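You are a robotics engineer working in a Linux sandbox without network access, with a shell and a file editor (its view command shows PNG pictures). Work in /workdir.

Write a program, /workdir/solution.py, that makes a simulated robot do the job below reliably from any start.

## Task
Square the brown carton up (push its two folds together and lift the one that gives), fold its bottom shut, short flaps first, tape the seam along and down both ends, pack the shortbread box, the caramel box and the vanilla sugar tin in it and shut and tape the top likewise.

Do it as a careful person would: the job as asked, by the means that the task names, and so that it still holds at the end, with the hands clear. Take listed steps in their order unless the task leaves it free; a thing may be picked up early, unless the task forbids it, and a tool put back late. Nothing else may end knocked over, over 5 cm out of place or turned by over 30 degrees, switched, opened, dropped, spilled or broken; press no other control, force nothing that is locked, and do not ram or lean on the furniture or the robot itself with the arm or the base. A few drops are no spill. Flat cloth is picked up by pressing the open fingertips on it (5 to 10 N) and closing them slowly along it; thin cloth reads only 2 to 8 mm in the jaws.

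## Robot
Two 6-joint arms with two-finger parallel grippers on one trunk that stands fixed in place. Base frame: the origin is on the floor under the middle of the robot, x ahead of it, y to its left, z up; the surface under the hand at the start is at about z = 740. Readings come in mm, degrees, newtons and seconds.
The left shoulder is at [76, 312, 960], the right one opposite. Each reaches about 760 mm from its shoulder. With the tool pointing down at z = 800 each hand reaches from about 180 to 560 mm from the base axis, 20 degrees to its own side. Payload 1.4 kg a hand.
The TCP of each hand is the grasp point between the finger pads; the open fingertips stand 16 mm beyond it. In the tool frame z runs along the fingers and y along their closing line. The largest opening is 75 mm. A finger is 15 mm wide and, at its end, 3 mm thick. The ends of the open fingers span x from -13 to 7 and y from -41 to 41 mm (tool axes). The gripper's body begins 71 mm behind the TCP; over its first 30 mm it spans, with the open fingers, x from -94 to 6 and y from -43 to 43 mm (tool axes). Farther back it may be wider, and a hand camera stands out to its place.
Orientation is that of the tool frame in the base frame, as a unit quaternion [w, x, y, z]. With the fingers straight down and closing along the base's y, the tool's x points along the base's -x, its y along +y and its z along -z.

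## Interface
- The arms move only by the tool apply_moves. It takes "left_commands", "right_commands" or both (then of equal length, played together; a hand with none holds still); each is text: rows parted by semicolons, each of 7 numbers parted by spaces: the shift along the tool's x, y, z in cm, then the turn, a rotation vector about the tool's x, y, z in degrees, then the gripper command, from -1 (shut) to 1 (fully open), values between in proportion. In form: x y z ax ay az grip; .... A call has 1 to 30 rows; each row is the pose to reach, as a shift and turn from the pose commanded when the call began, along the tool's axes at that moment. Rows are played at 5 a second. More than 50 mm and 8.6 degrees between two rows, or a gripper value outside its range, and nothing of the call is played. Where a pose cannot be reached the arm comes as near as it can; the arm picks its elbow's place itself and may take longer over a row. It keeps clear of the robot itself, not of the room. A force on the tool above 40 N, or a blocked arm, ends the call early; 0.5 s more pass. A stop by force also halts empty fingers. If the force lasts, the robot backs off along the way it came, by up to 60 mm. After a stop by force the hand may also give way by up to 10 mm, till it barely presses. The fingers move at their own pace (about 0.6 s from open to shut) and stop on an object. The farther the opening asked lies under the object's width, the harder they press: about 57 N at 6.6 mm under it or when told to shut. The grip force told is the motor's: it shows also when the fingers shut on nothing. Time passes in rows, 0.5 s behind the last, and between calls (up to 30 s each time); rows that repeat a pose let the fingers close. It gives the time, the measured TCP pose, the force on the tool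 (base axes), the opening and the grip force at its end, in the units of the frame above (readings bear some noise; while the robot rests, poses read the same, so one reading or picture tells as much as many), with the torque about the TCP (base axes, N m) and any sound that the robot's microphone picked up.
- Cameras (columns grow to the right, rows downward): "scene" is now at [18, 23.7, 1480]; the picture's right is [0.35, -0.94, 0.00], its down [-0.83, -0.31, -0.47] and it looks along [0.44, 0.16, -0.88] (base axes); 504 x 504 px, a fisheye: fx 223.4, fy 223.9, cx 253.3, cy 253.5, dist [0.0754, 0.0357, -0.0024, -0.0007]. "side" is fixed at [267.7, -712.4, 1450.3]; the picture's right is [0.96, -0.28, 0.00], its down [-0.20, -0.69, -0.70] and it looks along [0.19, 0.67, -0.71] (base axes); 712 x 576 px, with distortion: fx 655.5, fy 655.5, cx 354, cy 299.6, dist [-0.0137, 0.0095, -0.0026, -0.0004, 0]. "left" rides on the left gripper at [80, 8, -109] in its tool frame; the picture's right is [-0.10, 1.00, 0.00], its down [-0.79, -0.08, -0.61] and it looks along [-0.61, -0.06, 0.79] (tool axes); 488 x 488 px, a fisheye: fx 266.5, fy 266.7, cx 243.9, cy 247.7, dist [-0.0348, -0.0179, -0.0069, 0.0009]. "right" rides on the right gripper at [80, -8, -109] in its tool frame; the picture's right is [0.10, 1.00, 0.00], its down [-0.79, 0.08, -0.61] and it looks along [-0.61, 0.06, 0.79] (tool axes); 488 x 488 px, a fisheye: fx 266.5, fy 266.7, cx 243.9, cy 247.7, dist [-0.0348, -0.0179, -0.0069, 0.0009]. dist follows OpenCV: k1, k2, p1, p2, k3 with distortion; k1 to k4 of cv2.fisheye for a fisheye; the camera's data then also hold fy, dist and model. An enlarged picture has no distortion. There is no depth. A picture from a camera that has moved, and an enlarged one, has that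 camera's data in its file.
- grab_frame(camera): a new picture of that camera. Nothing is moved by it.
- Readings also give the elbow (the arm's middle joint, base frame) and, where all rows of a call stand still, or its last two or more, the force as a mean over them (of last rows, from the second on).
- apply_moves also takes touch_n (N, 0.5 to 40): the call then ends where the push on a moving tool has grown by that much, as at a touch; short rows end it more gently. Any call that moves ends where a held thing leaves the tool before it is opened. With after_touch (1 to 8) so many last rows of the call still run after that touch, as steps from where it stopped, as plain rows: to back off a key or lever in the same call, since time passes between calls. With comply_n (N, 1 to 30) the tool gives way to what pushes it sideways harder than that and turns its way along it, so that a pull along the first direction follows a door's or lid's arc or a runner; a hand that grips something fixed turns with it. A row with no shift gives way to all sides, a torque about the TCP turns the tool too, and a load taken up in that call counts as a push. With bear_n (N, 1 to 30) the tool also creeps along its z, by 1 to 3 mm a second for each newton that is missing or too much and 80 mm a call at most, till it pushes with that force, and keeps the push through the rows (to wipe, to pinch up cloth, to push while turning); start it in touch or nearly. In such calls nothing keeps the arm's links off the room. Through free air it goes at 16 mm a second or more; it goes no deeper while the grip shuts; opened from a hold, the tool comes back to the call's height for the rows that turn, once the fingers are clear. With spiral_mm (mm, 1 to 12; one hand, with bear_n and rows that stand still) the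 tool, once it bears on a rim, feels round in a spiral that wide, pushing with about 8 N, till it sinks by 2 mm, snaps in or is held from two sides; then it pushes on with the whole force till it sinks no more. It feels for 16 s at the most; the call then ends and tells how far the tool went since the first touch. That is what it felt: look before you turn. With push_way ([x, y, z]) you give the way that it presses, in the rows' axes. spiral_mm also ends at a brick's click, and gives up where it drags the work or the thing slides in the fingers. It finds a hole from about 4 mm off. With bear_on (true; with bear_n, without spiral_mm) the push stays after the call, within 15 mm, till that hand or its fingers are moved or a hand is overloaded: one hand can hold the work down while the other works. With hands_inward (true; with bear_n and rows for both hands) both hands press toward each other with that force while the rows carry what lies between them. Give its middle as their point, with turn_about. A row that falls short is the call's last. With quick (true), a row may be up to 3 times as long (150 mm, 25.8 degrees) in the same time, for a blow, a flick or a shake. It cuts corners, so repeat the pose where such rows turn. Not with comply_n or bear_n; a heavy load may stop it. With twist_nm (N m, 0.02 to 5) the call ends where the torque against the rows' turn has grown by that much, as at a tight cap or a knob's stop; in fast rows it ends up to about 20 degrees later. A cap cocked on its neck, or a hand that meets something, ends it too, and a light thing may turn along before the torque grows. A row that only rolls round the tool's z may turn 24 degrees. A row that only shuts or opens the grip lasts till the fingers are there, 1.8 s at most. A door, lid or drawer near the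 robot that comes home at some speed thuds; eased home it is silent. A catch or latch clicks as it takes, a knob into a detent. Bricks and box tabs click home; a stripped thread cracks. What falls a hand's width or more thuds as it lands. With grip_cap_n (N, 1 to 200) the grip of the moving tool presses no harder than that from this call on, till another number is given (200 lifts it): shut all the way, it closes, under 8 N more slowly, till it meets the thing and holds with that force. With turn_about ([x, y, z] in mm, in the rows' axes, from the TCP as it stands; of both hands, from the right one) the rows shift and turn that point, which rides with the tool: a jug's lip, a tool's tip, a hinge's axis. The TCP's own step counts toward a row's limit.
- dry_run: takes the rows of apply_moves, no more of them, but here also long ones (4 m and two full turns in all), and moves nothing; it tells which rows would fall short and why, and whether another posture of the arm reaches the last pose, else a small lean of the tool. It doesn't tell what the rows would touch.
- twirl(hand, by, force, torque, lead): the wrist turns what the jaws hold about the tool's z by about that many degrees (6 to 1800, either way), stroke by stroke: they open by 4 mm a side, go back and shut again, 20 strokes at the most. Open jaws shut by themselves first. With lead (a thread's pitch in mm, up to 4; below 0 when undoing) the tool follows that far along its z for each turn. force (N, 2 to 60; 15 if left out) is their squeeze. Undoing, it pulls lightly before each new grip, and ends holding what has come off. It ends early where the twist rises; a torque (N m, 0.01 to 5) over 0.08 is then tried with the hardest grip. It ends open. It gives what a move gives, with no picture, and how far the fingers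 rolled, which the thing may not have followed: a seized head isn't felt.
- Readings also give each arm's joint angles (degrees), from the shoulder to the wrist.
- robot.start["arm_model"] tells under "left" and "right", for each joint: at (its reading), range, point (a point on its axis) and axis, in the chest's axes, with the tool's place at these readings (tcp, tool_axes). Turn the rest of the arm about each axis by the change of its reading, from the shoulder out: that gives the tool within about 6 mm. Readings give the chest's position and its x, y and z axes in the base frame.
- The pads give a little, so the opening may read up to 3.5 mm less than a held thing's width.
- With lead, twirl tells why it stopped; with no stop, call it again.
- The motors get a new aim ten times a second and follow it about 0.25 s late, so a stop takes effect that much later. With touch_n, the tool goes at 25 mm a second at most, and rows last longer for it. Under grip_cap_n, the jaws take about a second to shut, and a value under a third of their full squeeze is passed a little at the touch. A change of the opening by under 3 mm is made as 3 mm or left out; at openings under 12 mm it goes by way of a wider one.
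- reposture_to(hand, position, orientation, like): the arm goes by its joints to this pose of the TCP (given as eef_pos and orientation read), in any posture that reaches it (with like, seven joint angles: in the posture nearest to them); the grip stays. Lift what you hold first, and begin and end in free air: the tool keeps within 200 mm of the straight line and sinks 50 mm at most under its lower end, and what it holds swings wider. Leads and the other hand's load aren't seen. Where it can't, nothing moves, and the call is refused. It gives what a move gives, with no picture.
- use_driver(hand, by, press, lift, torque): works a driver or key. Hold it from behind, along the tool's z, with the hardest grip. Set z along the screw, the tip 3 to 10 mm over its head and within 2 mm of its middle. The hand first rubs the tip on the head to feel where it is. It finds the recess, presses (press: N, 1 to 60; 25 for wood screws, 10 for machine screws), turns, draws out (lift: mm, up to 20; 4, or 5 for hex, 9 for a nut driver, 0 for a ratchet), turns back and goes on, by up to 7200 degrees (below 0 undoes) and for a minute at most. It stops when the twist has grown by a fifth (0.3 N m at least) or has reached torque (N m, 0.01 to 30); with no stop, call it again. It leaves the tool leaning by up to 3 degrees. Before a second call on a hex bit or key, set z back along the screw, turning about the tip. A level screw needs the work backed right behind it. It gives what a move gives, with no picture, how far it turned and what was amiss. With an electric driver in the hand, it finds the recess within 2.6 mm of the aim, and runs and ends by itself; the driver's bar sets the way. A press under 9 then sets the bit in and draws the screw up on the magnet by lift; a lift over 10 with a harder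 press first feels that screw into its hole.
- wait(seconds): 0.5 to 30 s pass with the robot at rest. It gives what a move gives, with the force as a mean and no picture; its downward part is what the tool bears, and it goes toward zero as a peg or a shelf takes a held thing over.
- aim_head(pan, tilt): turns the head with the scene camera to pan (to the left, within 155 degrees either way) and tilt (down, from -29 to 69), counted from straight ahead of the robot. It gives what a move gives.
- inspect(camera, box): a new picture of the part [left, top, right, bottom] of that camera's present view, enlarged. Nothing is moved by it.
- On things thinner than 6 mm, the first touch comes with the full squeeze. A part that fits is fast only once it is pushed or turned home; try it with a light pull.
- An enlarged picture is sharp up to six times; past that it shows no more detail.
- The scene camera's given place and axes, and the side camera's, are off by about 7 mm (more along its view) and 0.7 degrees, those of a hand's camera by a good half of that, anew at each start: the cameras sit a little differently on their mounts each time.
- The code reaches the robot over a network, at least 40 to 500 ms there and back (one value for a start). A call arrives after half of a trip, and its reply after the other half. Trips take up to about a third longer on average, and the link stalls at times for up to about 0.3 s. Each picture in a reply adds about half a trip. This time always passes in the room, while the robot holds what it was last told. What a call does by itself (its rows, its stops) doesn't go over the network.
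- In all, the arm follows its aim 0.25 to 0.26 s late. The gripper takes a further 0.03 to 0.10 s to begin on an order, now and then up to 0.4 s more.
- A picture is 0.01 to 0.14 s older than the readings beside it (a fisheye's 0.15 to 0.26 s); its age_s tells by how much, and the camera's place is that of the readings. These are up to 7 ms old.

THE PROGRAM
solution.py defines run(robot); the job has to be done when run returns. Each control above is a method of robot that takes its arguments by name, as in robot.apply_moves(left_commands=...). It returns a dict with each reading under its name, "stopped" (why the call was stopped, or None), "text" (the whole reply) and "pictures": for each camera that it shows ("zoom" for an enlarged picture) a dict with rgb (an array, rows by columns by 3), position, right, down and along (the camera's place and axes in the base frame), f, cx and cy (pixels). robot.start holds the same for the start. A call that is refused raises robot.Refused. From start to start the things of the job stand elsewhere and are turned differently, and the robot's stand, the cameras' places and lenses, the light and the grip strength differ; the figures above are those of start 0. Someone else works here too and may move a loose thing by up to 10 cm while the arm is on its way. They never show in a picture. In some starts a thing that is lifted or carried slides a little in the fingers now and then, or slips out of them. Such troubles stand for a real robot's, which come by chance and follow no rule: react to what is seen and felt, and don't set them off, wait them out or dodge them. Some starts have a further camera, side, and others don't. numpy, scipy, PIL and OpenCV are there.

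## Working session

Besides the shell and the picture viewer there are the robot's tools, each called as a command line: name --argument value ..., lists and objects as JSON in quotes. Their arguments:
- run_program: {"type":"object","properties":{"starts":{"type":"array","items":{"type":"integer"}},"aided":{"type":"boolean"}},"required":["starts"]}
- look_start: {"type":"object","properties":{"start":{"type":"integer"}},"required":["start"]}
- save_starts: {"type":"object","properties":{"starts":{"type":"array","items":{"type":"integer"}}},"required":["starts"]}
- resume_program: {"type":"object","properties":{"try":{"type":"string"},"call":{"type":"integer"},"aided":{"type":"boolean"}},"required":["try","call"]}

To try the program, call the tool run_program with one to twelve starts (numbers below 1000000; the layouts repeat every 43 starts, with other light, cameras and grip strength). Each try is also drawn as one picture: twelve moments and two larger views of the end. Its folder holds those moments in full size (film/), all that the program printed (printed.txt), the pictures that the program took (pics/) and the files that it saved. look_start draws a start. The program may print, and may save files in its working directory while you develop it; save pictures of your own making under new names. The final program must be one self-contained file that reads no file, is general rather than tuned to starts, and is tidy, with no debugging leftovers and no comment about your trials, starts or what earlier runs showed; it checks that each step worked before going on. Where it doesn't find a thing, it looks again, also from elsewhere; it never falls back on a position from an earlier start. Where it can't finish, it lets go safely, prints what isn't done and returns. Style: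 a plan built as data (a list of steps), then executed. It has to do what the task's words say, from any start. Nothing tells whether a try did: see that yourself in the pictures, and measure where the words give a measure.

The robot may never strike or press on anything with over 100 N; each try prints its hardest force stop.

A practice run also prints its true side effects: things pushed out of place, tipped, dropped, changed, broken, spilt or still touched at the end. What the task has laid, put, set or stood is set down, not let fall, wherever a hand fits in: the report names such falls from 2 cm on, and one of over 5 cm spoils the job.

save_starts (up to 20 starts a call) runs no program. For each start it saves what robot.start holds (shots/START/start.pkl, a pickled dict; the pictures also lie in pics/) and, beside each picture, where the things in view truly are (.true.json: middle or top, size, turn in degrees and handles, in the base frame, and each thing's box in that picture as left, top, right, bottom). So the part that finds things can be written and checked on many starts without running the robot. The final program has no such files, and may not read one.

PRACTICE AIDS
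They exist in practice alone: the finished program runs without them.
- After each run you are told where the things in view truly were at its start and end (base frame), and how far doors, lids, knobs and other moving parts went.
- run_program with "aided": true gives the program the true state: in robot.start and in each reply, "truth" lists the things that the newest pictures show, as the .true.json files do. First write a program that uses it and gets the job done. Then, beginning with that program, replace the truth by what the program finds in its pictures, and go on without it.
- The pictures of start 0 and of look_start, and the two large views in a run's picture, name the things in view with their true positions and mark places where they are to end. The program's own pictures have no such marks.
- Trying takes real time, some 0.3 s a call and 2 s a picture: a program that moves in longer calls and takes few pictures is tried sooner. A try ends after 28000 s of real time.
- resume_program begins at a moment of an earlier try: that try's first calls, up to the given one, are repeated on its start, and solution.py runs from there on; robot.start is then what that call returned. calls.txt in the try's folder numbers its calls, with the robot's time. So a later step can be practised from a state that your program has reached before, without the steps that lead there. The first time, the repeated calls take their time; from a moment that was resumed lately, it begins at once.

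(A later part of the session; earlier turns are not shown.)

```bash
cd /workdir/dev; cat job.py
```

```text
# ---------------------------------------------------------------- the steps

class Job:
    """The steps of the job. Each can be begun anew after it went wrong, and checks its outcome."""

    def __init__(self, robot):
        self.rig = Rig(robot)
        self.bench = Bench(self.rig)
        self.planner = Planner(self.bench)
        self.held, self.gun_home = dict.fromkeys(HANDS), None
        self.attempt = self.stalls = 0

    def calibrate(self):
        self.bench.calibrate()

    def survey(self):
        self.bench.survey()

    def approach(self, plan):
        """Takes hands to where their strokes on the carton begin, and anew if it has been moved meanwhile."""
        def go_there():
            for hand, keys in strokes.items():
                self.rig.travel(hand, poses_of(keys)[0])

        for attempt in range(4):
            planned, strokes = self.bench.carton, plan(self.bench.carton)
            go_there()
            if np.all(np.array(planned.gap(self.bench.find_carton())) < (5, 3)):
                go_there()
                return strokes
        raise Trouble("the carton does not stay in its place")

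    def hover(self, hand, pose, grip, look):
        """Takes a hand over a thing and looks from there, until the thing lies where the hand expects it."""
        for attempt in range(4):
            self.rig.travel(hand, reaching(pose * grip)[0])
            expected, pose = pose, look()
            if np.all(np.array(expected.gap(pose)) < (12, 8)):
                self.rig.travel(hand, reaching(pose * grip)[0])
                return pose
        raise Trouble("the thing does not stay in its place")

    def hold(self, hand, name=None, grip=None, balls=np.zeros((0, 4)), load=None):
        """Notes what a hand holds, if anything."""
        self.held[hand], self.rig.carried[hand], self.rig.load[hand] = name and (name, grip), balls, load

    # Squaring the carton up

    def make_room(self):
        """Slides the flat carton to where a finger fits beside each of its folds."""
        rig, bench, planner = self.rig, self.bench, self.planner
        for attempt in range(3):
            flat = bench.carton
            goal = planner.flat_place(flat)
            if goal is flat:
                return
            how = planner.best(product((0, 30, -40), (20, 10, 0, 35)), lambda *how: planner.both(drag_strokes(flat, goal, *how)))[1]
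            rig.move(self.approach(lambda flat: drag_strokes(flat, goal, *how)), step=6)
            bench.expect(bench.form._replace(pose=goal))
            bench.aside(*HANDS)
            bench.find_carton(30)

    def plant(self, hand, how):
        """Sets a fingertip on the table beside a fold; it is there when it stands lower than on the carton."""
        def touch(gap):
            rig.go(hand, rig.sent[hand].moved(max(0, TABLE + 25 - rig.tip(hand)[2]) * Z),
                   beside_fold(flat, hand, gap, 22, *how), step=12)
            rig.go(hand, Key(beside_fold(flat, hand, gap, -4, *how), -4 * Z), step=6, hold=1)
            return rig.tip(hand)[2]

        rig, flat = self.rig, self.bench.carton
        top = touch(-25)
        for gap in (8, 13, 4, 19, 0):
            level = touch(gap)
            print('   plant',hand,gap,'%.1f %.1f'%(top,level))
            if level < top - 3.5:
                return rig.correct(hand, (TABLE - level) * Z)
        raise Trouble("no room for a finger beside the carton's %s fold" % hand)

    def squeeze(self):
        """Pushes the flat carton's folds together and lifts the one that gives."""
        def plan(flat):
            hows.append(self.planner.squeezing(flat)[1])
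            return squeeze_strokes(flat, *hows[-1])

        def span():
            left, right = (flat.pose.local(rig.tip(hand)) for hand in HANDS)
            print('   sq',fm(left),fm(right),fm(rig.force('left')@flat.pose.R),fm(rig.force('right')@flat.pose.R),'%.0f'%np.linalg.norm(left-right),end=''); state('',('lw',))
            if left[1] - right[1] < 335 or left[2] > 8:
                raise Trouble("a finger has slipped off its fold")
            return np.linalg.norm(left - right)

        rig, bench, hows = self.rig, self.bench, []
        if bench.form.skew > 15:
            return
        rig.set_jaws(0, *HANDS)
        self.make_room()
        strokes = self.approach(plan)
        for hand in HANDS:
            self.plant(hand, hows[-1])
        flat, spans = bench.form, []
        bench.expect(*(flat._replace(skew=skew) for skew in (42, 2, 18, 24, 30, 36, 48, 54, 60)))
        for stage, step in ((1, 3), (2, 8)):
            rig.move({hand: [keys[stage]] for hand, keys in strokes.items()}, step=step)
            spans.append(span())
        for push in (21, 25):
            for force, angle in ((14, 4), (push, 6), (18, 16), (8, 30)):
                keys = squeeze_keys(flat.pose, *hows[-1], force, angle)
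                rig.move({hand: [aim_of(hand, key, SIDEWAYS_LEAD)] for hand, key in keys.items()}, step=8, hold=2)
                spans.append(span())
            if spans[-1] < spans[1] - 6:
                break
        else:
            rig.move({hand: keys[2:0:-1] for hand, keys in strokes.items()}, step=8)
            raise Trouble("the carton's folds do not give")
        rig.move({hand: keys[4:] for hand, keys in strokes.items()}, step=9)
        bench.aside(*HANDS)
        bench.find_carton()
        if bench.form.skew < 15:
            raise Trouble("the carton has stayed flat")

    def square(self):
        """Tips the leaning walls over until they stay upright."""
        def plan(tube):
            hows.append(self.planner.overturning(tube, bench.form.skew)[1])
            return overturn_strokes(tube, bench.form.skew, *hows[-1])[0]

        rig, bench, hows = self.rig, self.bench, []
        for attempt in range(2):
            if bench.form.skew >= 82:
                return
            rig.set_jaws(0, *HANDS)
            strokes, leaning = self.approach(plan), bench.form
            _, away, over = overturn_strokes(leaning.pose, leaning.skew, *hows[-1])
            slid = leaning.pose.along(0, -hows[-1][0], 0)
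            bench.expect(*(Form(slid, leaning.size, skew) for skew in (90, 30, 38, 46, 54, 62, *range(70, 112, 4))))
            rig.move(strokes, step=9)
            rig.go("left", away, away.pose.moved(130 * Z + 60 * Y))
            rig.go("right", *over[:2], step=7)
            rig.call("wait", seconds=15)
            rig.go("right", *over[2:], step=9)
            bench.aside(*HANDS)
            bench.find_carton(30)
        if not 74 <= bench.form.skew <= 106:
            raise Trouble("the carton is not square")

    # Turning and moving the carton

    def carry(self, strokes, *outcomes):
        """Pinches a flap, takes the carton along by it and lets go."""
        rig, ((hand, keys),) = self.rig, strokes.items()
        rig.go(hand, *keys[1:3], step=10)
        rig.set_jaws(0, hand)
        rig.go(hand, keys[3], step=7, hold=3)
        if not 0.5 < rig.opening(hand) < 7:
            raise Trouble("the flap is not between the fingers")
        self.bench.expect(*outcomes)
        rig.go(hand, *keys[4:-1], step=12)
        rig.grip(hand, 30)
        rig.go(hand, keys[-1], step=12)

    def stand_up(self, height):
        """Raises the lying carton by its upper flap and stands it, with that end up, where it is needed."""
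        def plan(lying):
            ease, (place, hand, grip, bend, sag) = planner.raising(lying, height, goal)
            if ease < -5:
                raise Trouble("the carton's flap is out of reach")
            places.append(place)
            rig.set_jaws(PINCH_OPENING, hand)
            return {hand: pinch_stroke(raising(lying, place, height, bend, sag), 3, grip)}

        rig, bench, planner, places = self.rig, self.bench, self.planner, []
        if not bench.form.flaps:
            goal = planner.sealing_place(TALL) if height == TALL else planner.packing_place(list(GOODS))
            strokes, lying = self.approach(plan), bench.form
            standing = Form(places[-1], height, lying.skew, (0, 0, 0, -8))
            self.carry(strokes, standing, lying)
            bench.expect(*(standing._replace(skew=skew) for skew in (range(74, 103, 4) if height == TALL else [90])), lying)
            bench.aside(*strokes)
            bench.find_carton(35, 15)
        if not bench.form.flaps:
            raise Trouble("the carton has not stood up")
        for side in range(4):
            bench.measure_flap(side, range(-30, 16, 2))
        print('   flaps',bench.form.flaps,bench.form.skew)

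    def tow(self, strokes, start, goal):
        """Presses on a thing and slides it; the soft arms are led on by as much as they lag."""
        rig = self.rig
        rig.move({hand: keys[1:3] for hand, keys in strokes.items()}, step=7)
        wanted = {hand: goal.at(start.local(rig.tip(hand))) for hand in strokes}
        rig.move({hand: keys[3:] for hand, keys in strokes.items()}, step=7)
        for attempt in range(3):
            lags = {hand: (wanted[hand] - rig.tip(hand)) * (1, 1, 0) for hand in strokes}
            print('   tow lag',[fm(l) for l in lags.values()]); show(rig,'tow',list(strokes),True)
            if max(map(np.linalg.norm, lags.values())) < 5:
                break
            rig.move({hand: [rig.sent[hand].moved(np.clip(lag, -12, 12))] for hand, lag in lags.items()}, step=5)
        ends = {hand: Pose(rig.pose(hand).p, keys[3].pose.R) for hand, keys in strokes.items()}
        rig.move({hand: [Key(end, -4 * Z), end.moved(35 * Z), end.moved(75 * Z)] for hand, end in ends.items()}, step=9)

    def slide(self, goal):
        """Slides the standing carton to a goal: by a long flap while one is upright, else by pressing on it."""
        def plan(carton):
            aimed = goal.moved((goal.p - carton.p) * SLIDE_LAG / max(SLIDE_LAG, carton.gap(goal)[0]))
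            ease, opening, strokes = (planner.pinching(sliding(carton, aimed), upright) if upright
                                      else planner.towing(carton, aimed, is_shut(bench.form), self.stalls))
            if ease < BARELY:
                raise Trouble("the carton is out of reach")
            rig.set_jaws(opening, *strokes)
            goals.append(aimed)
            return strokes

        def remaining():
            return np.dot(bench.carton.gap(goal), (1, 2))

        rig, bench, planner, goals = self.rig, self.bench, self.planner, []
        upright = [side for side in (1, 3) if bench.form.flaps[side] < 20]
        strokes, before = self.approach(plan), remaining()
        self.stalls += 1
        if upright:
            self.carry(strokes, bench.form._replace(pose=goal), bench.form)
        else:
            start = bench.carton
            bench.expect(*(bench.form._replace(pose=start.blend(goal, share)) for share in (0.5, 1, 0)))
            self.tow(strokes, start, goals[-1])
        bench.aside(*strokes)
        bench.find_carton(30, 15)
        if remaining() < 0.7 * before:
            self.stalls = 0

    def shift(self, ease, better):
        """Brings the standing carton to a better place, unless a step is easy enough where it is."""
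        bench = self.bench
        for wanted in (7, ENOUGH, 0):
            present = ease(bench.carton)
            if present >= wanted:
                return
            goal = better()
            if np.all(np.array(goal.gap(bench.carton)) < ((14, 4) if present >= ENOUGH else (8, 2))):
                break
            self.slide(goal)
        if ease(bench.carton) < BARELY:
            raise Trouble("the carton is out of reach")

    def lay_down(self):
        """Clamps the carton's ends between the hands and rolls it over: its open end then faces the robot, or is up."""
        def plan(carton):
            path = rolling(ground(carton), place, follow)
            ease, hows = planner.clamping(path)
            if ease < 0:
                raise Trouble("the carton's ends are out of reach")
            return {hand: clamp_stroke(hand, path, *hows[hand]) for hand in HANDS}

        def ease_at(carton):
            return min(planner.clamping(rolling(ground(carton), ground(carton), 65)[:2])[0], max(0, 127 - carton.yaw))

        rig, bench, planner = self.rig, self.bench, self.planner
        if not is_shut(bench.form):
            return
        self.shift(ease_at, lambda: planner.rolling_place(bench.carton))
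        place, follow = planner.rolling(ground(bench.carton), planner.packing_place(list(GOODS)))[1]
        rig.set_jaws(0, *HANDS)
        strokes = self.approach(plan)
        upright = Form(flat_pose(*place.p[:2], TABLE + SHORT, place.yaw + 90), SHORT, 90, (0,) * 4)
        unrolled = bench.form._replace(pose=bench.carton.blend(upright.pose.moved((TALL - SHORT) * Z), 0.5))
        bench.expect(Form(place, TALL + CARD, 90), upright, unrolled)
        for first, last in ((0, 5), (5, 6), (6, 7), (7, 10), (10, 12)):
            rig.move({hand: keys[first:last] for hand, keys in strokes.items()}, step=8)
            show(rig,'clamp',HANDS,True)
        bench.aside(*HANDS)
        bench.find_carton(50, 18)
        if is_shut(bench.form):
            raise Trouble("the carton has not rolled over")

    # Folding

    def spread(self, side):
        """Bends an upright long flap outward, if a hand reaches it: one that leans in stops the short flaps."""
        def pinching(carton, bend):
            return planner.pinching(spreading(carton, bend), [side])

        rig, bench, planner = self.rig, self.bench, self.planner
        ease, (bend,) = planner.best(zip((32, 22)), lambda bend: pinching(bench.carton, bend)[0], ENOUGH)
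        if ease < BARELY:
            return
        rig.set_jaws(PINCH_OPENING, *HANDS)
        strokes = self.approach(lambda carton: pinching(carton, bend)[2])
        self.carry(strokes, with_flaps(bench.form, -6, side))
        bench.aside(*strokes)
        bench.find_carton(30, 15)
        print('   spread',side,bend,'%.0f'%ease,list(strokes)); state()

    def fold(self, side):
        """Folds a flap in, and again if it springs back too far."""
        def plan(carton):
            hand, *how = planner.folding(carton, side)[1]
            rig.set_jaws(0, hand)
            return {hand: fold_stroke(carton, side, min(bench.form.flaps[side], 50), *how)}

        def ease(carton):
            return planner.sealing(carton, range(side, 4, 2)) if long else planner.folding(carton, side, 7)[0]

        rig, bench, planner, long = self.rig, self.bench, self.planner, side % 2
        usual, seconds = ((62, 0.5), (53, 25))[long]
        for attempt in range(2):
            if bench.form.flaps[side] >= 50:
                return
            self.shift(ease, lambda: planner.sealing_place(bench.form.size))
            for beside in (1, 3):
                if not long and bench.form.flaps[beside] >= LEANING:
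                    self.spread(beside)
            (hand, keys), = self.approach(plan).items()
            folded = with_flaps(bench.form, usual, side)
< truncated lines 317-341 >
...at it stays level: one that stands proud jams the long flaps."""
        def plan(carton):
            hand, *how = planner.crimping(carton, side)[1]
            rig.set_jaws(75, hand)
            return {hand: crimp_stroke(carton, side, *how)}

        rig, bench, planner = self.rig, self.bench, self.planner
        self.shift(lambda carton: planner.crimping(carton, side)[0] + 3, lambda: planner.sealing_place(bench.form.size))
        (hand, keys), = self.approach(plan).items()
        bench.expect(with_flaps(bench.form, 87, side), bench.form)
        rig.go(hand, *keys[1:3], step=7)
        show(rig,'level',[hand],True)
        rig.set_jaws(56, hand)
        rig.go(hand, keys[3], step=6)
        show(rig,'deep',[hand],True)
        for share in (1.0, 0.58, 0.58):
            depth = -bench.carton.local(rig.tip(hand))[2]
            rig.grip(hand, np.clip(share * depth + 1, 13, 45), grip_cap_n=18)
            print('   d %.0f gf %.0f'%(depth,rig.now[hand+'_gripper_force']),end=''); show(rig,'',[hand],True)
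        opening = rig.opening(hand)
        rig.call("wait", seconds=10)
        rig.grip(hand, 56, grip_cap_n=200)
        rig.go(hand, *poses_of(keys[2::-1]), step=12)
        bench.aside(hand)
        bench.find_carton()
        bench.measure_flap(side, range(40, 112, 3))
        print('   rest',bench.form.flaps,bench.form.skew); state()
        if depth < 0.8 * opening or bench.form.flaps[side] < 72:
            raise Trouble("the flap does not stay level")

    # The tape gun

    def hold_gun(self, grip):
        self.hold("right", "gun", grip, gun_balls(grip)[0], (GUN_WEIGHT, grip.local(GUN_CENTRE)))

    def take_gun(self, grip):
        """Takes the gun by its handle and lifts it."""
        rig, bench = self.rig, self.bench
        rig.set_jaws(55, "right")
        gun = self.hover("right", bench.gun, grip, lambda: bench.find_gun(hand="right"))
        self.gun_home = self.gun_home or gun
        rig.go("right", *reaching(gun * grip), step=12, hold=1)
        if not 15 < rig.grip("right", 0, 5, grip_cap_n=200) < 30:
            raise Trouble("the tape gun's handle is not between the fingers")
        del bench.boxes["gun"]
        self.hold_gun(grip)
        rig.go("right", *lifting(gun * grip), step=10)

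    def measure_grip(self):
        """Sees how the gun sits in the hand by now."""
        if self.rig.opening("right") < 10:
            raise Trouble("the tape gun has slipped out")
        score, grip = true_grip(Edges(self.rig.glance("right")), self.rig.pose("right"), self.held["right"][1])
        print('    grip %.2f moved %s'%(score,fm(grip.gap(self.held["right"][1]))))
        if score > 0.5:
            self.hold_gun(grip)
        return self.held["right"][1]

    def lay_gun(self, place):
        rig = self.rig
        rig.travel("right", lifting(place * self.held["right"][1])[1])
        pose = place * self.measure_grip()
        rig.go("right", lifting(pose)[0], pose.moved(6 * Z), step=6)
        self.hold("right")
        self.bench.note_gun(place)
        rig.go("right", pose, step=3, hold=1)
        rig.grip("right", 55)
        rig.go("right", reaching(pose)[0], step=12)

    def move_gun(self, place):
        self.take_gun(*self.planner.gun_moving(self.bench.gun, place)[1])
        self.lay_gun(place)
        self.bench.aside("right", wide=True)

    def return_gun(self):
        for slack in ((20, 12), (30, 18), (38, 24)):
            if self.gun_home is None or np.all(np.array(self.bench.find_gun().gap(self.gun_home)) < slack):
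                return
            self.move_gun(self.gun_home)
        raise Trouble("the tape gun is not back in its place")

    # Taping

    def roll(self, places, step=5):
        """Takes the gun's roller through some places. Tells whether tape was heard to come off the roll up to the end."""
        self.rig.heard.clear()
        self.rig.go("right", *tape_stroke(self.bench.carton, self.held["right"][1], places), step=step)
        print('   roll',places[-1],''.join(w[0] for w in self.rig.heard),roller(self))
        return [sound for sound in self.rig.heard if sound in ("rip", "snap")][-1:] == ["rip"]

    def start_tape(self, lean):
        """Holds the long flaps down, and runs tape up the right end and on to them."""
        def plan(carton):
            ease, how = self.planner.taping(carton, 10, [lean])
            if ease < BARELY - 3:
                raise Trouble("the carton is out of the gun's reach")
            hows.append(how)
            return {"right": tape_stroke(carton, self.held["right"][1], up_the_end(0)), "left": hold_stroke(carton, *how[1])}

        rig, bench, hows = self.rig, self.bench, []
        rig.set_jaws(70, "left")
        holding, unsealed = self.approach(plan)["left"], bench.form
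        for key, opening in zip(holding[1:], (70, 64, 44, 24)):
            rig.set_jaws(opening, "left")
            rig.go("left", key, step=6)
        show(rig,'hold',['left']); state(); print('   at',fm(bench.carton.local(rig.tip("left"))))
        _, across, height = bench.carton.local(rig.tip("left"))
        if abs(across) > 9 or not -8 < height < 10:
            raise Trouble("the left hand does not hold the long flaps down")
        self.measure_grip()
        if not any(self.roll(up_the_end(push)) for push in (5, 7, 9)):
            raise Trouble("the tape does not stick to the right end")
        self.roll(ON_TO_THE_TOP)
        bench.expect(with_flaps(unsealed, 90, 0, 1, 2, 3), unsealed)
        rig.go("left", holding[-1].pose, holding[-2].pose.moved(8 * Z), holding[0].pose.moved(75 * bench.carton.R[:, 0]), step=10)
        rig.set_jaws(PIN_OPENING, "left")
        bench.aside("left", wide=True)
        return pin_stroke(bench.carton, *hows[-1][2])

    def end_tape(self, pinning):
        """Runs the tape on along the seam, pins the carton, runs the tape down the left end and cuts it."""
        rig = self.rig
        self.measure_grip()
        self.roll(ALONG_THE_SEAM)
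        rig.travel("left", pinning[0].pose)
        rig.go("left", *pinning[1:], step=7)
        self.measure_grip()
        self.roll(OVER_THE_EDGE)
        for push in (7, 9):
            if self.roll(down_the_end(push)):
                break
        for slant in (57, 68):
            self.roll(cutting(slant))
            if "snap" in rig.heard:
                break
        self.roll(OFF_THE_END, 12)
        rig.go("left", *pinning[1::-1], step=10)
        self.bench.aside("left", wide=True)

    def is_taped(self):
        """Whether the carton is seen shut, with the strip run out down its left end."""
        return is_shut(self.bench.form) and self.bench.shows_tape(SEAM) and self.bench.shows_tape(LEFT_END)

    def tape(self):
        bench, planner = self.bench, self.planner
        if self.attempt and self.is_taped():
            return
        for long_side in (1, 3):
            self.fold(long_side)
        self.shift(lambda carton: planner.taping(carton, 10)[0], lambda: planner.sealing_place(bench.form.size))
        lean, wanted = planner.taping(bench.carton, 10)[1][0], 9 + self.attempt
        for enough in (wanted, ENOUGH):
            if planner.handling([bench.find_gun()], gun_grip(lean)) >= enough:
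                break
            self.move_gun(*planner.parking(bench.gun, gun_grip(lean), wanted)[1])
        self.take_gun(gun_grip(lean))
        self.end_tape(self.start_tape(lean))
        self.lay_gun(bench.gun)
        bench.aside("right", wide=True)
        bench.find_carton(30, 15)
        if not self.is_taped():
            raise Trouble("the tape does not run along the seam and down both ends")

    # Packing

    def pick(self, hand, name, how):
        """Takes one of the goods and lifts it."""
        rig, bench = self.rig, self.bench
        pose, half = bench.boxes[name]
        grip, seated = (goods_grip(2 * half, PACKING[name][0], *how[:n]) for n in (4, 2))
        rig.set_jaws(75, hand)
        pose = self.hover(hand, pose, grip, lambda: bench.refind_goods(name, hand))
        rig.go(hand, *reaching(pose * grip), step=10, hold=1)
        rig.grip(hand, 0, 7, grip_cap_n=GOODS_SQUEEZE)
        self.hold(hand, name, seated, goods_balls(2 * half, seated), (GOODS_WEIGHT, seated.local((0, 0, 0))))
        bench.boxes[name] = Pose(), half
        rig.go(hand, rig.sent[hand].moved(35 * Z), step=8)
        show(rig,'picked',[hand])
        if not -6 < rig.opening(hand) - 2 * half[1] < 5:
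            raise Trouble("the %s is not between the fingers" % name)

    def release(self, hand, keys):
        """Sets down what a hand holds by the last keys of a stroke, and opens the fingers just enough."""
        rig = self.rig
        rig.go(hand, *keys[:-1], step=7)
        rig.load[hand] = None
        rig.go(hand, keys[-1], step=3, hold=1)
        show(rig,'down',[hand])
        self.hold(hand)
        rig.grip(hand, rig.opening(hand) + 12, grip_cap_n=200)

    def set_down(self, hand, place, grip):
        name, pose = self.held[hand][0], place * grip
        self.rig.travel(hand, pose.moved(45 * Z))
        self.release(hand, [pose.moved(8 * Z), pose, Key(pose, -3 * Z)])
        self.bench.boxes[name] = place, self.bench.boxes[name][1]
        self.rig.set_jaws(75, hand)
        self.rig.go(hand, reaching(pose)[0], step=12)

    def draw_near(self, name):
        """Presses on one of the goods that lies too far off to be taken, and draws it toward the left arm."""
        ease, stroke, top, goal = self.planner.drawing(name)
        if ease < BARELY:
            raise Trouble("the %s is out of reach" % name)
        self.rig.set_jaws(25, "left")
        self.rig.travel("left", stroke[0].pose)
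        self.tow({"left": stroke}, top, goal)
        self.bench.aside("left", wide=True)
        self.bench.find_goods(name)

    def relay(self, name):
        """The left hand brings one of the goods within the right one's reach, or at least nearer."""
        bench, planner = self.bench, self.planner
        place, half = bench.boxes[name]
        for steepest in (60, 45, 30):
            ease, how = planner.picking("left", name, place, steepest)
            further, spot = planner.relaying(name, how[1])
            print('   picking %.0f'%ease,how)
            if min(ease, further) >= 0:
                break
        else:
            return self.draw_near(name)
        self.pick("left", name, how)
        self.set_down("left", spot[0], goods_grip(2 * half, PACKING[name][0], spot[1], how[1]))
        bench.aside("left", wide=True)

    def pack(self, name):
        def plan(carton):
            ease, keys = planner.packing(carton, name)
            if ease < BARELY:
                raise Trouble("the carton is out of reach")
            return {"right": keys}

        rig, bench, planner = self.rig, self.bench, self.planner
        if name in bench.fallen:
            self.approach(plan)
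            if bench.in_carton(name):
                return bench.aside("right")
            bench.aside("right", wide=True)
        bench.find_goods(name)
        self.shift(lambda carton: planner.filling(carton, [name]) + 3, lambda: planner.packing_place([name]))
        for attempt in range(4):
            ease, how = planner.picking("right", name, bench.boxes[name][0])
            if ease >= ENOUGH + self.attempt * (attempt == 0):
                break
            self.relay(name)
        else:
            raise Trouble("the %s is out of the right arm's reach" % name)
        self.pick("right", name, how)
        keys = self.approach(plan)["right"]
        rig.go("right", *keys[1:3], step=10)
        self.release("right", keys[3:])
        rig.go("right", *keys[-3::-1], step=10)
        if not bench.in_carton(name):
            bench.fallen.add(name)
            raise Trouble("the %s is not seen in the carton" % name)
        bench.aside("right")
        bench.find_carton()

    # After a step went wrong

    def back_off(self, hand):
        """Takes the force off a hand, lets go of a flap, and draws the hand back and up out of the carton's way."""
        rig, bench = self.rig, self.bench
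        if self.held[hand] and rig.grip(hand, 0, 7) < 10:
            name = self.held[hand][0]
            bench.fallen.add(name)
            if name in GOODS:
                bench.boxes[name] = flat_pose(*rig.tip(hand)[:2], TABLE, 0), bench.boxes[name][1]
            self.hold(hand)
        rig.play({hand: [rig.sent[hand].blend(rig.pose(hand), k / 8) for k in range(1, 9)]})
        if not self.held[hand]:
            rig.grip(hand, rig.opening(hand) + 12, grip_cap_n=200)
        for shift in (-30 * rig.sent[hand].R[:, 2], *[40 * Z] * 5):
            if clearance(rig.arm(hand), bench.boxes.values())[0] > 20 or margin(hand, rig.sent[hand].moved(shift)) < 0:
                break
            rig.go(hand, rig.sent[hand].moved(shift), step=10)

    def put_away(self, hand):
        """Lays down whatever a hand still holds."""
        name, grip = self.held[hand]
        if name == "gun":
            return self.lay_gun(self.bench.gun)
        ease, (place,) = self.planner.best(zip(self.planner.free_spots(name)), lambda place: self.planner.ease(
            hand, reaching(place * grip), 75, ignore=[name]), 5)
        self.set_down(hand, place, grip)

    def recover(self):
        """Frees the hands, takes them away, and looks at the carton and the gun anew."""
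        for hand in HANDS:
            self.back_off(hand)
        for hand in HANDS:
            if self.held[hand]:
                self.put_away(hand)
            self.bench.aside(hand, wide=True)
        if "low" not in self.bench.boxes:
            self.bench.find_carton(60, 25)
            if "gun" not in self.bench.boxes:
                self.bench.find_gun(self.rig.look())

    def finish(self):
        self.bench.aside(*HANDS, wide=True)


# ---------------------------------------------------------------- the plan

def closing(end):
    return [("fold the %s's left short flap" % end, Job.fold, 0),
            ("fold the %s's right short flap" % end, Job.fold, 2),
            ("pinch the %s's left short flap level" % end, Job.crimp, 0),
            ("pinch the %s's right short flap level" % end, Job.crimp, 2),
            ("fold the %s's near long flap" % end, Job.fold, 1),
            ("fold the %s's far long flap" % end, Job.fold, 3),
            ("tape the %s along and down both ends" % end, Job.tape)]


PLAN = [("calibrate the arms and cameras", Job.calibrate),
        ("find the things", Job.survey),
        ("push the carton's folds together", Job.squeeze),
        ("square the carton up", Job.square),
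        ("stand it bottom up", Job.stand_up, TALL),
        *closing("bottom"),
        ("roll it on to its side", Job.lay_down),
        ("stand it on its bottom", Job.stand_up, SHORT),
        *[("pack the %s" % name, Job.pack, name) for name in GOODS],
        *closing("top"),
        ("put the tape gun back", Job.return_gun),
        ("take the hands clear", Job.finish)]
ATTEMPTS = 7
```

```bash
cd /workdir/dev; cat rig.py bench.py
```

```text
# ---------------------------------------------------------------- motion

class Trouble(Exception):
    """A step did not work out."""


Key = namedtuple("Key", "pose force point", defaults=(None, None))
Key.__doc__ = "A tool pose at which a point of the tool (the fingertip, if none is given) exerts a force."


def other(hand):
    return "left" if hand == "right" else "right"


def tip_at(point, R):
    return Pose(point - TIP * R[:, 2], R)


def aim_of(hand, key, lead=LEAD):
    """The pose to command for a pose or a key."""
    if isinstance(key, Pose) or key.force is None:
        return key if isinstance(key, Pose) else key.pose
    return pressing(hand, key.pose, key.force, key.pose.at(0, 0, TIP) if key.point is None else key.point, lead)


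class Rig:
    """The robot, moved by true poses in the base frame."""

    def __init__(self, robot):
        self.robot = robot
        self.now = dict(robot.start)
        self.bias, self.head_fix, self.head = {h: Bias(h) for h in HANDS}, Pose(), None
        self.told = {h: self.read(h) for h in HANDS}
        self.sent = {h: self.pose(h) for h in HANDS}
        self.jaw = {h: min(1.0, self.opening(h) / 37.5 - 1) for h in HANDS}
        self.carried = {h: np.zeros((0, 4)) for h in HANDS}
        self.load = {h: None for h in HANDS}
        self.adrift = {h: False for h in HANDS}
        self.boxes = {}
        self.heard = []
        self.dice = np.random.default_rng(0)

    def call(self, name, **arguments):
        reply = getattr(self.robot, name)(**arguments)
        self.now.update(reply)
        self.heard += [word.strip() for row in reply["text"].splitlines() if row.startswith("heard:")
                       for word in row[6:].split(",")]
        for hand in HANDS:
            if hand + " hand" in (reply.get("stopped") or ""):
                self.halted(hand)
        return reply

    def halted(self, hand):
        """After a stop, the hand's aim is about where it has got to."""
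        self.told[hand], self.sent[hand], self.adrift[hand] = self.read(hand), self.pose(hand), True

    def read(self, hand):
        w, x, y, z = self.now[hand + "_orientation"]
        return Pose(self.now[hand + "_eef_pos"], Rotation.from_quat([x, y, z, w]).as_matrix())

    def pose(self, hand):
        return self.bias[hand].true(self.read(hand))

    def tip(self, hand):
        return self.pose(hand).at(0, 0, TIP)

    def force(self, hand):
        return np.array(self.now[hand + "_contact_force"], float)

    def opening(self, hand):
        return self.now[hand + "_opening"]

    def adopt(self, biases, head_fix):
        self.bias, self.head_fix = biases, head_fix
        self.sent = {h: biases[h].true(self.told[h]) for h in HANDS}

    def correct(self, hand, shift):
        """Takes the hand to lie by a shift off where it was thought to be."""
        self.bias[hand].base = self.bias[hand].base.moved(shift)
        self.sent[hand] = self.sent[hand].moved(shift)

    def look(self, point=None, radius=None):
        """The head's whole picture, or an enlarged one of the room around a point."""
        if point is None:
            view = self.head = View(self.call("grab_frame", camera="scene")["pictures"]["scene"])
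        else:
            half = radius * self.head.f[0] / np.linalg.norm(point - self.head.pose.p)
            middle = np.clip(self.head.project(point), half, vec(*self.head.clear.shape[::-1]) - half)
            box = [int(v) for v in (*(middle - half), *(middle + half))]
            view = View(self.call("inspect", camera="scene", box=box)["pictures"]["zoom"])
        view.pose = self.head_fix * view.pose
        for hand in HANDS:
            centres, radii = self.arm(hand)
            view.hide(centres[0], radii)
        return view

    def snapshot(self, hand):
        """A hand camera's picture, with the camera's place as told."""
        self.call("wait", seconds=0.5)
        return View(self.call("grab_frame", camera=hand)["pictures"][hand])

    def glance(self, hand):
        """A hand camera's picture, with the camera's true place and the gripper left out."""
        view = self.snapshot(hand)
        view.pose = self.bias[hand].camera(self.read(hand), view.pose)
        balls = hand_balls(self.opening(hand))[:20]
        view.hide(self.pose(hand).at(balls[:, :3]), balls[:, 3])
        return view

    def command(self, hand, pose):
        """What the motors are told, so that the tool and its load come to a pose."""
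        if self.load[hand] is not None:
            weight, point = self.load[hand]
            pose = pressing(hand, pose, weight * Z, pose.at(point))
        return self.bias[hand].read(pose)

    def play(self, rows, **options):
        """Plays equally long lists of poses, one for each hand. Tells why it stopped early."""
        for first in range(0, len(next(iter(rows.values()))), 30):
            told = {h: [self.command(h, pose) for pose in poses[first:first + 30]] for h, poses in rows.items()}
            commands = {h + "_commands": "; ".join(
                "%.3f %.3f %.3f %.3f %.3f %.3f %.3f" % (*(step.p / 10), *rotvec(step.R), self.jaw[h])
                for step in (self.told[h].inv() * pose for pose in poses)) for h, poses in told.items()}
            reply = self.call("apply_moves", **commands, **options)
            stopped = reply["stopped"]
            short = [float(mm) for mm in re.findall(r"short by ([\d.]+) mm", reply["text"])]
            if max(short, default=0) > 15:
                stopped = stopped or "out of reach"
            for hand, poses in rows.items():
                self.told[hand], self.sent[hand] = told[hand][-1], poses[first:first + 30][-1]
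                self.adrift[hand] |= bool(short)
                if stopped:
                    self.halted(hand)
            if stopped:
                return stopped
        return None

    def move(self, ways, step=20.0, swing=5.0, hold=0, **options):
        """Straight lines through poses or keys; the hands reach their n-th ones together."""
        rows, at = {h: [] for h in ways}, {h: self.sent[h] for h in ways}
        for i in range(max(map(len, ways.values()))):
            goal = {h: aim_of(h, way[min(i, len(way) - 1)]) for h, way in ways.items()}
            n = max(1, math.ceil(np.max([np.divide(at[h].gap(goal[h]), (step, swing)) for h in ways]) - 1e-6))
            for h in ways:
                rows[h] += [at[h].blend(goal[h], (k + 1) / n) for k in range(n)]
            at = goal
        stopped = self.play({h: r + r[-1:] * hold for h, r in rows.items()}, **options)
        if stopped and "touch_n" not in options:
            raise Trouble("a move was stopped: %s" % stopped)
        return stopped

    def go(self, hand, *way, **options):
        return self.move({hand: way}, **options)

    def set_jaws(self, width, *hands):
        """The opening that the hands take up during their next move."""
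        for hand in hands:
            self.jaw[hand] = float(np.clip(width / 37.5 - 1, -1, 1))

    def grip(self, hand, width, rows=4, **options):
        self.set_jaws(width, hand)
        self.play({hand: [self.sent[hand]] * rows}, **options)
        return self.opening(hand)

    def arm(self, hand, q=None):
        opening = max(self.opening(hand), 37.5 * (self.jaw[hand] + 1))
        balls = np.vstack([hand_balls(opening), self.carried[hand]])
        return arm_balls(hand, joints_for(hand, self.pose(hand)) if q is None else q, balls)

    def route(self, hand, start, goal, wanted=30.0):
        """Postures from start to goal that keep clear of what is known to stand around."""
        neighbour = self.arm(other(hand))

        def room(q):
            return clearance(self.arm(hand, q), self.boxes.values(), neighbour)

        def ways(bends):
            return np.clip(start + (goal - start) * t + humps @ bends, *(JOINT_RANGE + (5, -5)).T)

        t = np.linspace(0, 1, 25)[:, None]
        ends = np.minimum(room(np.array([start, goal])) - 3.0, wanted)
        weights = vec(3, 3, 2.5, 2, 1.5, 1)
        humps = np.hstack([np.sin(math.pi * t), np.sin(2 * math.pi * t) / 2, np.sin(3 * math.pi * t) / 3])
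        need = np.minimum(wanted, np.minimum(ends[0] + 200 * t[:, 0], ends[1] + 200 * (1 - t[:, 0])))
        best, spread = np.zeros((3, 6)), 0.0
        for attempt in range(20):
            bends = best + spread * self.dice.normal(size=(60 if spread else 1, 3, 6))
            bends[0] = best
            q = ways(bends)
            lack = np.maximum(need - room(q.reshape(-1, 6)).reshape(len(q), -1), 0)
            cost = 10 * lack.sum(1) + np.linalg.norm(np.diff(q, axis=1) * weights, axis=-1).sum(1)
            k = np.argmin(cost)
            best, spread = bends[k], 18.0 * 0.9 ** attempt
            if lack[k].max() < 1.0 and attempt % 5 == 0:
                break
        if lack[k].max() > 15.0:
            raise Trouble("no free way for the %s arm" % hand)
        return q[k]

    def travel(self, hand, goal):
        """Takes a hand through free air to a pose."""
        if margin(hand, goal) < 0:
            raise Trouble("out of the %s arm's reach" % hand)
        if np.all(np.array(self.sent[hand].gap(goal)) < 1.0):
            return
        way = self.route(hand, joints_for(hand, self.sent[hand]), joints_for(hand, goal))
        fine = np.column_stack([np.interp(np.linspace(0, 24, 241), np.arange(25), column) for column in way.T])
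        poses = [tool_at(hand, q) for q in fine] + [goal]
        rows, last = [], self.sent[hand]
        for pose, following in zip(poses, poses[1:]):
            if np.any(np.array(last.gap(following)) > (36.0, 7.0)):
                rows.append(pose)
                last = pose
        self.go(hand, *rows, goal, step=45, swing=8)
        if self.adrift[hand] or self.pose(hand).gap(goal)[0] > 22:
            print('   anchor',hand,self.adrift[hand],fm(self.pose(hand).gap(goal)))
            self.anchor(hand)

    def anchor(self, hand):
        """Gives the motors their aim outright: after a move that fell short it is known only roughly."""
        x, y, z, w = Rotation.from_matrix(self.told[hand].R).as_quat()
        try:
            self.call("reposture_to", hand=hand, position=self.told[hand].p.tolist(), orientation=[w, x, y, z],
                      like=list(self.now[hand + "_joint angles"]))
            self.adrift[hand] = False
        except self.robot.Refused:
            pass


# ---------------------------------------------------------------- the bench

SURVEY_POSTURES = ((-4, 16, 107, 75, 40, -28), (-12, 5, 135, 25, 36, 48), (17, -26, 146, -3, 41, 58),
                   (20, -17, 149, 7, 90, 78), (54, 22, 107, 48, 144, 19), (45, 38, 75, 65, 113, -9),
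                   (54, 51, 49, 62, 95, 40), (56, -26, 98, 78, 99, 16), (31, -1, 123, 19, 129, -31),
                   (67, 11, 118, 48, 114, -94))

SEAM = [(x, CARD) for x in range(-80, 81, 20)]
LEFT_END = [(HALF[0] + 2, z) for z in (-28, -33, -38)]

Form = namedtuple("Form", "pose size skew flaps", defaults=(None,))
Form.__doc__ = "How the carton is: lying, with its length, or standing, with its rim's height and its flaps' angles."


def with_flaps(form, angle, *sides):
    return form._replace(flaps=tuple(angle if side in sides else form.flaps[side] for side in range(4)))


def is_shut(form):
    return bool(form.flaps) and min(form.flaps) >= 90


def panels_of(form):
    return carton_panels(form.flaps, form.size, form.skew) if form.flaps else tube_panels(form.skew, form.size)


def flap_rim(corner, u, v, pitch=6.0):
    return np.vstack([line(corner, corner + v, pitch), line(corner + u, corner + u + v, pitch),
                      line(corner + v, corner + u + v, pitch)])


def looks_of(form):
    """The carton's edges that show in a picture, and how well they have to match it."""
    panels = panels_of(form)
    if not form.flaps:
        return (FLAT_CARTON, 0.35) if form.skew < 10 else (Shape(panels, plain=True), 0.25)
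    if is_shut(form):
        walls = block(vec(*HALF, form.size / 2) + CARD / 2, (0, 0, (CARD - form.size) / 2))
        tape = block((HALF[0] + 2, 24, 25), (0, 0, CARD - 24.5))
        return Shape(walls + tape, Shape(walls).wire, True), 0.17
    lines = [flap_rim(*flap) for flap in panels[4:]]
    for (corner, u, v), angle in zip(panels, form.flaps):
        lines += [line(corner, corner + v), line(corner + v, corner + u + v)] + [line(corner, corner + u)] * (angle > 25)
    return Shape(panels, np.vstack(lines), True), 0.17


class Bench:
    """What is known of the table and the things on it, and the looks that keep it up to date."""

    def __init__(self, rig):
        self.rig, self.boxes = rig, rig.boxes
        self.edge, self.edges, self.gun = None, None, None
        self.forms, self.fallen = [], set()

    @property
    def form(self):
        return self.forms[0]

    @property
    def carton(self):
        return self.form.pose

    def aside(self, *hands, wide=False):
        """Takes hands out of the head's view."""
        for hand in hands:
            s = SIGN[hand]
            self.rig.travel(hand, Pose((200, 560 * s, 1000), turn(Z, 60 * s) @ DOWN) if wide
                            else Pose((290, 390 * s, 1000), DOWN))

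    def calibrate(self):
        """Finds, from pictures of the table by all cameras, how the arms and cameras differ from their readings."""
        rig = self.rig
        rig.adopt(rig.bias, Pose())
        self.boxes.update(low=(Pose((450, 0, 780)), vec(300, 700, 40)), high=(Pose((720, 0, 890)), vec(220, 700, 150)))
        rig.set_jaws(75, *HANDS)
        self.aside(*HANDS, wide=True)
        rig.call("aim_head", pan=0, tilt=58)
        rig.look()
        views = [rig.look(vec(450, y, TABLE), radius) for y, radius in ((-120, 340), (270, 350), (-480, 385))]
        shots = []
        for hand in HANDS:
            for q in SURVEY_POSTURES:
                rig.travel(hand, rig.bias[hand].true(tool_at(hand, q)))
                view = rig.snapshot(hand)
                shots.append((hand, rig.read(hand), view))
            self.aside(hand, wide=True)
        rig.adopt(*calibrate(views, shots))

    def survey(self):
        """Finds the table's edge, the leaflet, the goods and the gun with their boards, and the flat carton."""
        self.aside(*HANDS, wide=True)
        view = self.rig.look()
        self.edge = table_edge(view)
        score, foot, lean = find_leaflet(Edges(view))
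        if score < 0.5:
            raise Trouble("the leaflet was not found")
        sheet = vec(22, LEAFLET_WIDTH / 2, LEAFLET_HEIGHT / 2)
        self.boxes["leaflet"] = (foot * Pose(R=turn(Y, lean))).along(20, 0, sheet[2]), sheet
        middle = [self.find_goods(name) for name in GOODS][1]
        for name, size, load in (("goods board", GOODS_BOARD, middle), ("gun board", GUN_BOARD, self.find_gun(view))):
            guess = flat_pose(*load.p[:2], TABLE + size[2] / 2, load.yaw)
            self.boxes[name] = self.find(name, [(Shape(block(size / 2)[-1:]), 0.4, guess)], 30, 12)[0], size / 2
        self.expect(Form(flat_pose(415, -75, TABLE, -5), TALL + FLAP, 2))
        self.find_carton(140, 35)
        for name in ("low", "high"):
            self.boxes.pop(name, None)

    def find(self, name, candidates, shift, swing, hand=None):
        """The pose and the number of the best of some shapes, each given with the match it needs and a guess.

        The first look is the head's, or that of a hand over the thing. The next ones go farther afield.
        """
        points = np.vstack([guess.at(shape.wire[:, :3]) for shape, _, guess in candidates])
        middle = (points.min(0) + points.max(0)) / 2
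        size = np.linalg.norm(points - middle, axis=1).max()
        for attempt, wanted in enumerate((0 if hand else 0.03, 0, 0, -0.04)):
            if attempt:
                self.aside(*HANDS, wide=True)
                shift, swing = max(shift, 125), max(swing, 35)
            if hand and not attempt:
                view = self.rig.glance(hand)
            else:
                view = self.look_over(middle) if attempt == 2 else self.rig.look(middle, size + 0.6 * shift)
            self.edges = Edges(view)
            fits = [fit(self.edges, shape, guess, shift, swing, 5 + shift / 45) for shape, _, guess in candidates]
            spare = [score - needed for (score, _), (_, needed, _) in zip(fits, candidates)]
            if max(spare) > wanted:
                return fits[np.argmax(spare)][1], np.argmax(spare)
        raise Trouble("the %s was not found" % name)

    def look_over(self, point):
        """A picture of a place by the camera of the nearer hand."""
        hand = "left" if point[1] > 0 else "right"
        out = unit((point - arm_base(hand)) * (1, 1, 0))
        reach = np.clip((point - arm_base(hand)) @ out - 160, 230, 380)
        self.rig.travel(hand, Pose(arm_base(hand) + reach * out + 40 * Z, aim(-Z, -out)))
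        view = self.rig.glance(hand)
        self.aside(hand, wide=True)
        return view

    def level_at(self, point, board):
        """The height at which a thing rests: on its board, across the board's edge or on the table."""
        if board not in self.boxes:
            return BOARD_TOP
        frame, half = self.boxes[board]
        return np.interp(np.max(np.abs(frame.local(point)[:2]) - half[:2]), (-10, 30), (BOARD_TOP, TABLE))

    def find_goods(self, name):
        """Finds one of the goods by its colour and edges; one that has fallen may lie on any face."""
        (size, colour), upright = GOODS[name], Pose(R=turn(Y, 90))
        ways = [(size / 2, Pose()), (size[[0, 2, 1]] / 2, Pose()), (size / 2, upright)][:3 if name in self.fallen else 1]
        for attempt in range(3):
            if attempt:
                self.aside(*HANDS, wide=True)
            last = self.boxes[name][0].p if name in self.boxes else vec(500, 200, TABLE)
            view = self.rig.look() if attempt < 2 else self.look_over(last)
            guess = spot(view, colour, BOARD_TOP + 0.7 * size[2])
            edges = Edges(self.rig.look(guess, 90) if attempt < 2 else view)
            fits = []
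            for half, way in ways:
                extent = np.abs(way.R @ half)
                start = flat_pose(*guess[:2], self.level_at(guess, "goods board") + extent[2], 0)
                score, pose = fit(edges, Shape(block(extent)), start, extent[2] - 6, 90, 5)
                fits.append((score * (top_share(edges.view, pose, extent, colour) > 0.2), pose * way, half))
            score, pose, half = fits[np.argmax([found[0] + 0.08 * (found is fits[0]) for found in fits])]
            print('  goods',name[:5],[round(f[0],2) for f in fits],fm([*pose.p,pose.yaw]),fm([*TRUTH[name]['centre'],TRUTH[name]['yaw']]) if name in TRUTH else '')
            if score > 0.28:
                self.boxes[name] = pose, half
                return pose
        raise Trouble("the %s was not found" % name)

    def refind_goods(self, name, hand):
        """A closer look at one of the goods from a hand over it; the head looks for it if it is gone."""
        pose, half = self.boxes[name]
        level = flat_pose(*pose.p, Pose(R=aim(Z, cross(pose.R[:, 1], Z))).yaw)
        way, view = level.inv() * pose, self.rig.glance(hand)
        extent = np.abs(way.R @ half)
        score, level = fit(Edges(view), Shape(block(extent)), level, 16, 10, 4)
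        print('   refind %.2f top %.2f'%(score,top_share(view, level, extent, GOODS[name][1])), fm([*level.p[:2],level.yaw]), fm([*TRUTH[name]['centre'],TRUTH[name]['yaw']]) if name in TRUTH else '')
        if score < 0.3 or top_share(view, level, extent, GOODS[name][1]) < 0.2:
            raise Trouble("the %s is not where it was" % name)
        self.boxes[name] = level * way, half
        return level * way

    def in_carton(self, name):
        """Whether the right hand, from over the open carton, sees one of the goods in it."""
        inside = self.carton.at(level_grid((-90, 90), (-65, 65), 55 - SHORT, 3))
        s = share(self.rig.glance("right"), inside, GOODS[name][1]); print('   inside %.2f'%s)
        return s > 0.04

    def note_gun(self, pose):
        self.gun, self.boxes["gun"] = pose, (pose, vec(155, 62, 29))
        return pose

    def find_gun(self, view=None, hand=None):
        """The gun, by its colour in a whole picture, or else near where it was."""
        guess, shift, swing = self.gun, 20, 15
        if view:
            x, y, _ = spot(view, RED, 795)
            guess = flat_pose(x, y, self.level_at(vec(x, y, 0), "gun board") + GUN_LEVEL, 0)
            shift, swing = 120, 180 if "gun" in self.fallen else 40
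        return self.note_gun(self.find("tape gun", [(GUN, 0.45, guess)], shift, swing, hand)[0])

    def expect(self, *forms):
        """Notes the forms that the carton may have by now, the likeliest first."""
        corners = np.array([corner + a * u + b * v for corner, u, v in panels_of(forms[0]) for a in (0, 1) for b in (0, 1)])
        low, high = corners.min(0), corners.max(0)
        self.forms, self.boxes["carton"] = forms, (forms[0].pose.along(*(low + high) / 2), (high - low) / 2)

    def find_carton(self, shift=20, swing=10):
        """Finds the carton, and which of the expected forms it has; it is not shut unless it shows its tape."""
        forms = self.forms
        pose, best = self.find("carton", [(*looks_of(form), form.pose) for form in forms], shift, swing)
        self.expect(forms[best]._replace(pose=pose))
        if is_shut(self.form) and not all(map(is_shut, forms)) and not self.shows_tape(SEAM):
            self.expect(*(form for form in forms if not is_shut(form)))
            return self.find_carton(shift, swing)
        return pose

    def measure_flap(self, side, angles):
        """Finds, in the last picture of the carton, which of some angles a flap has come to rest at."""
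        def score(angle):
            panels = panels_of(with_flaps(self.form, angle, side))
            wire = flap_rim(*panels[4 + side], 4)
            wire = wire[unhidden(wire[:, :3], self.carton.local(self.edges.view.pose.p), panels)]
            return self.edges.at(self.carton.at(wire[:, :3]), wire[:, 3:] @ self.carton.R.T, 1.5) if len(wire) else 0.0

        self.expect(with_flaps(self.form, max(angles, key=score), side))
        return self.form.flaps[side]

    def shows_tape(self, places):
        """Whether the last picture of the carton has tape at places on the seam's line: tinted or shiny beside the card."""
        def shades(y):
            points = self.carton.at([[(x, y + dy, z) for dy in (-6, 0, 6)] for x, z in places])
            return np.log(np.median(self.edges.view.sample(points), axis=1) + 10)

        steps = np.array([shades(0) - shades(y) for y in (-50, 50)])
        contrast = np.min(np.ptp(steps, axis=2) + np.maximum(steps.mean(2), 0), axis=0)
        print('   tape',fm(contrast,2))
        return np.median(contrast) > 0.12
```

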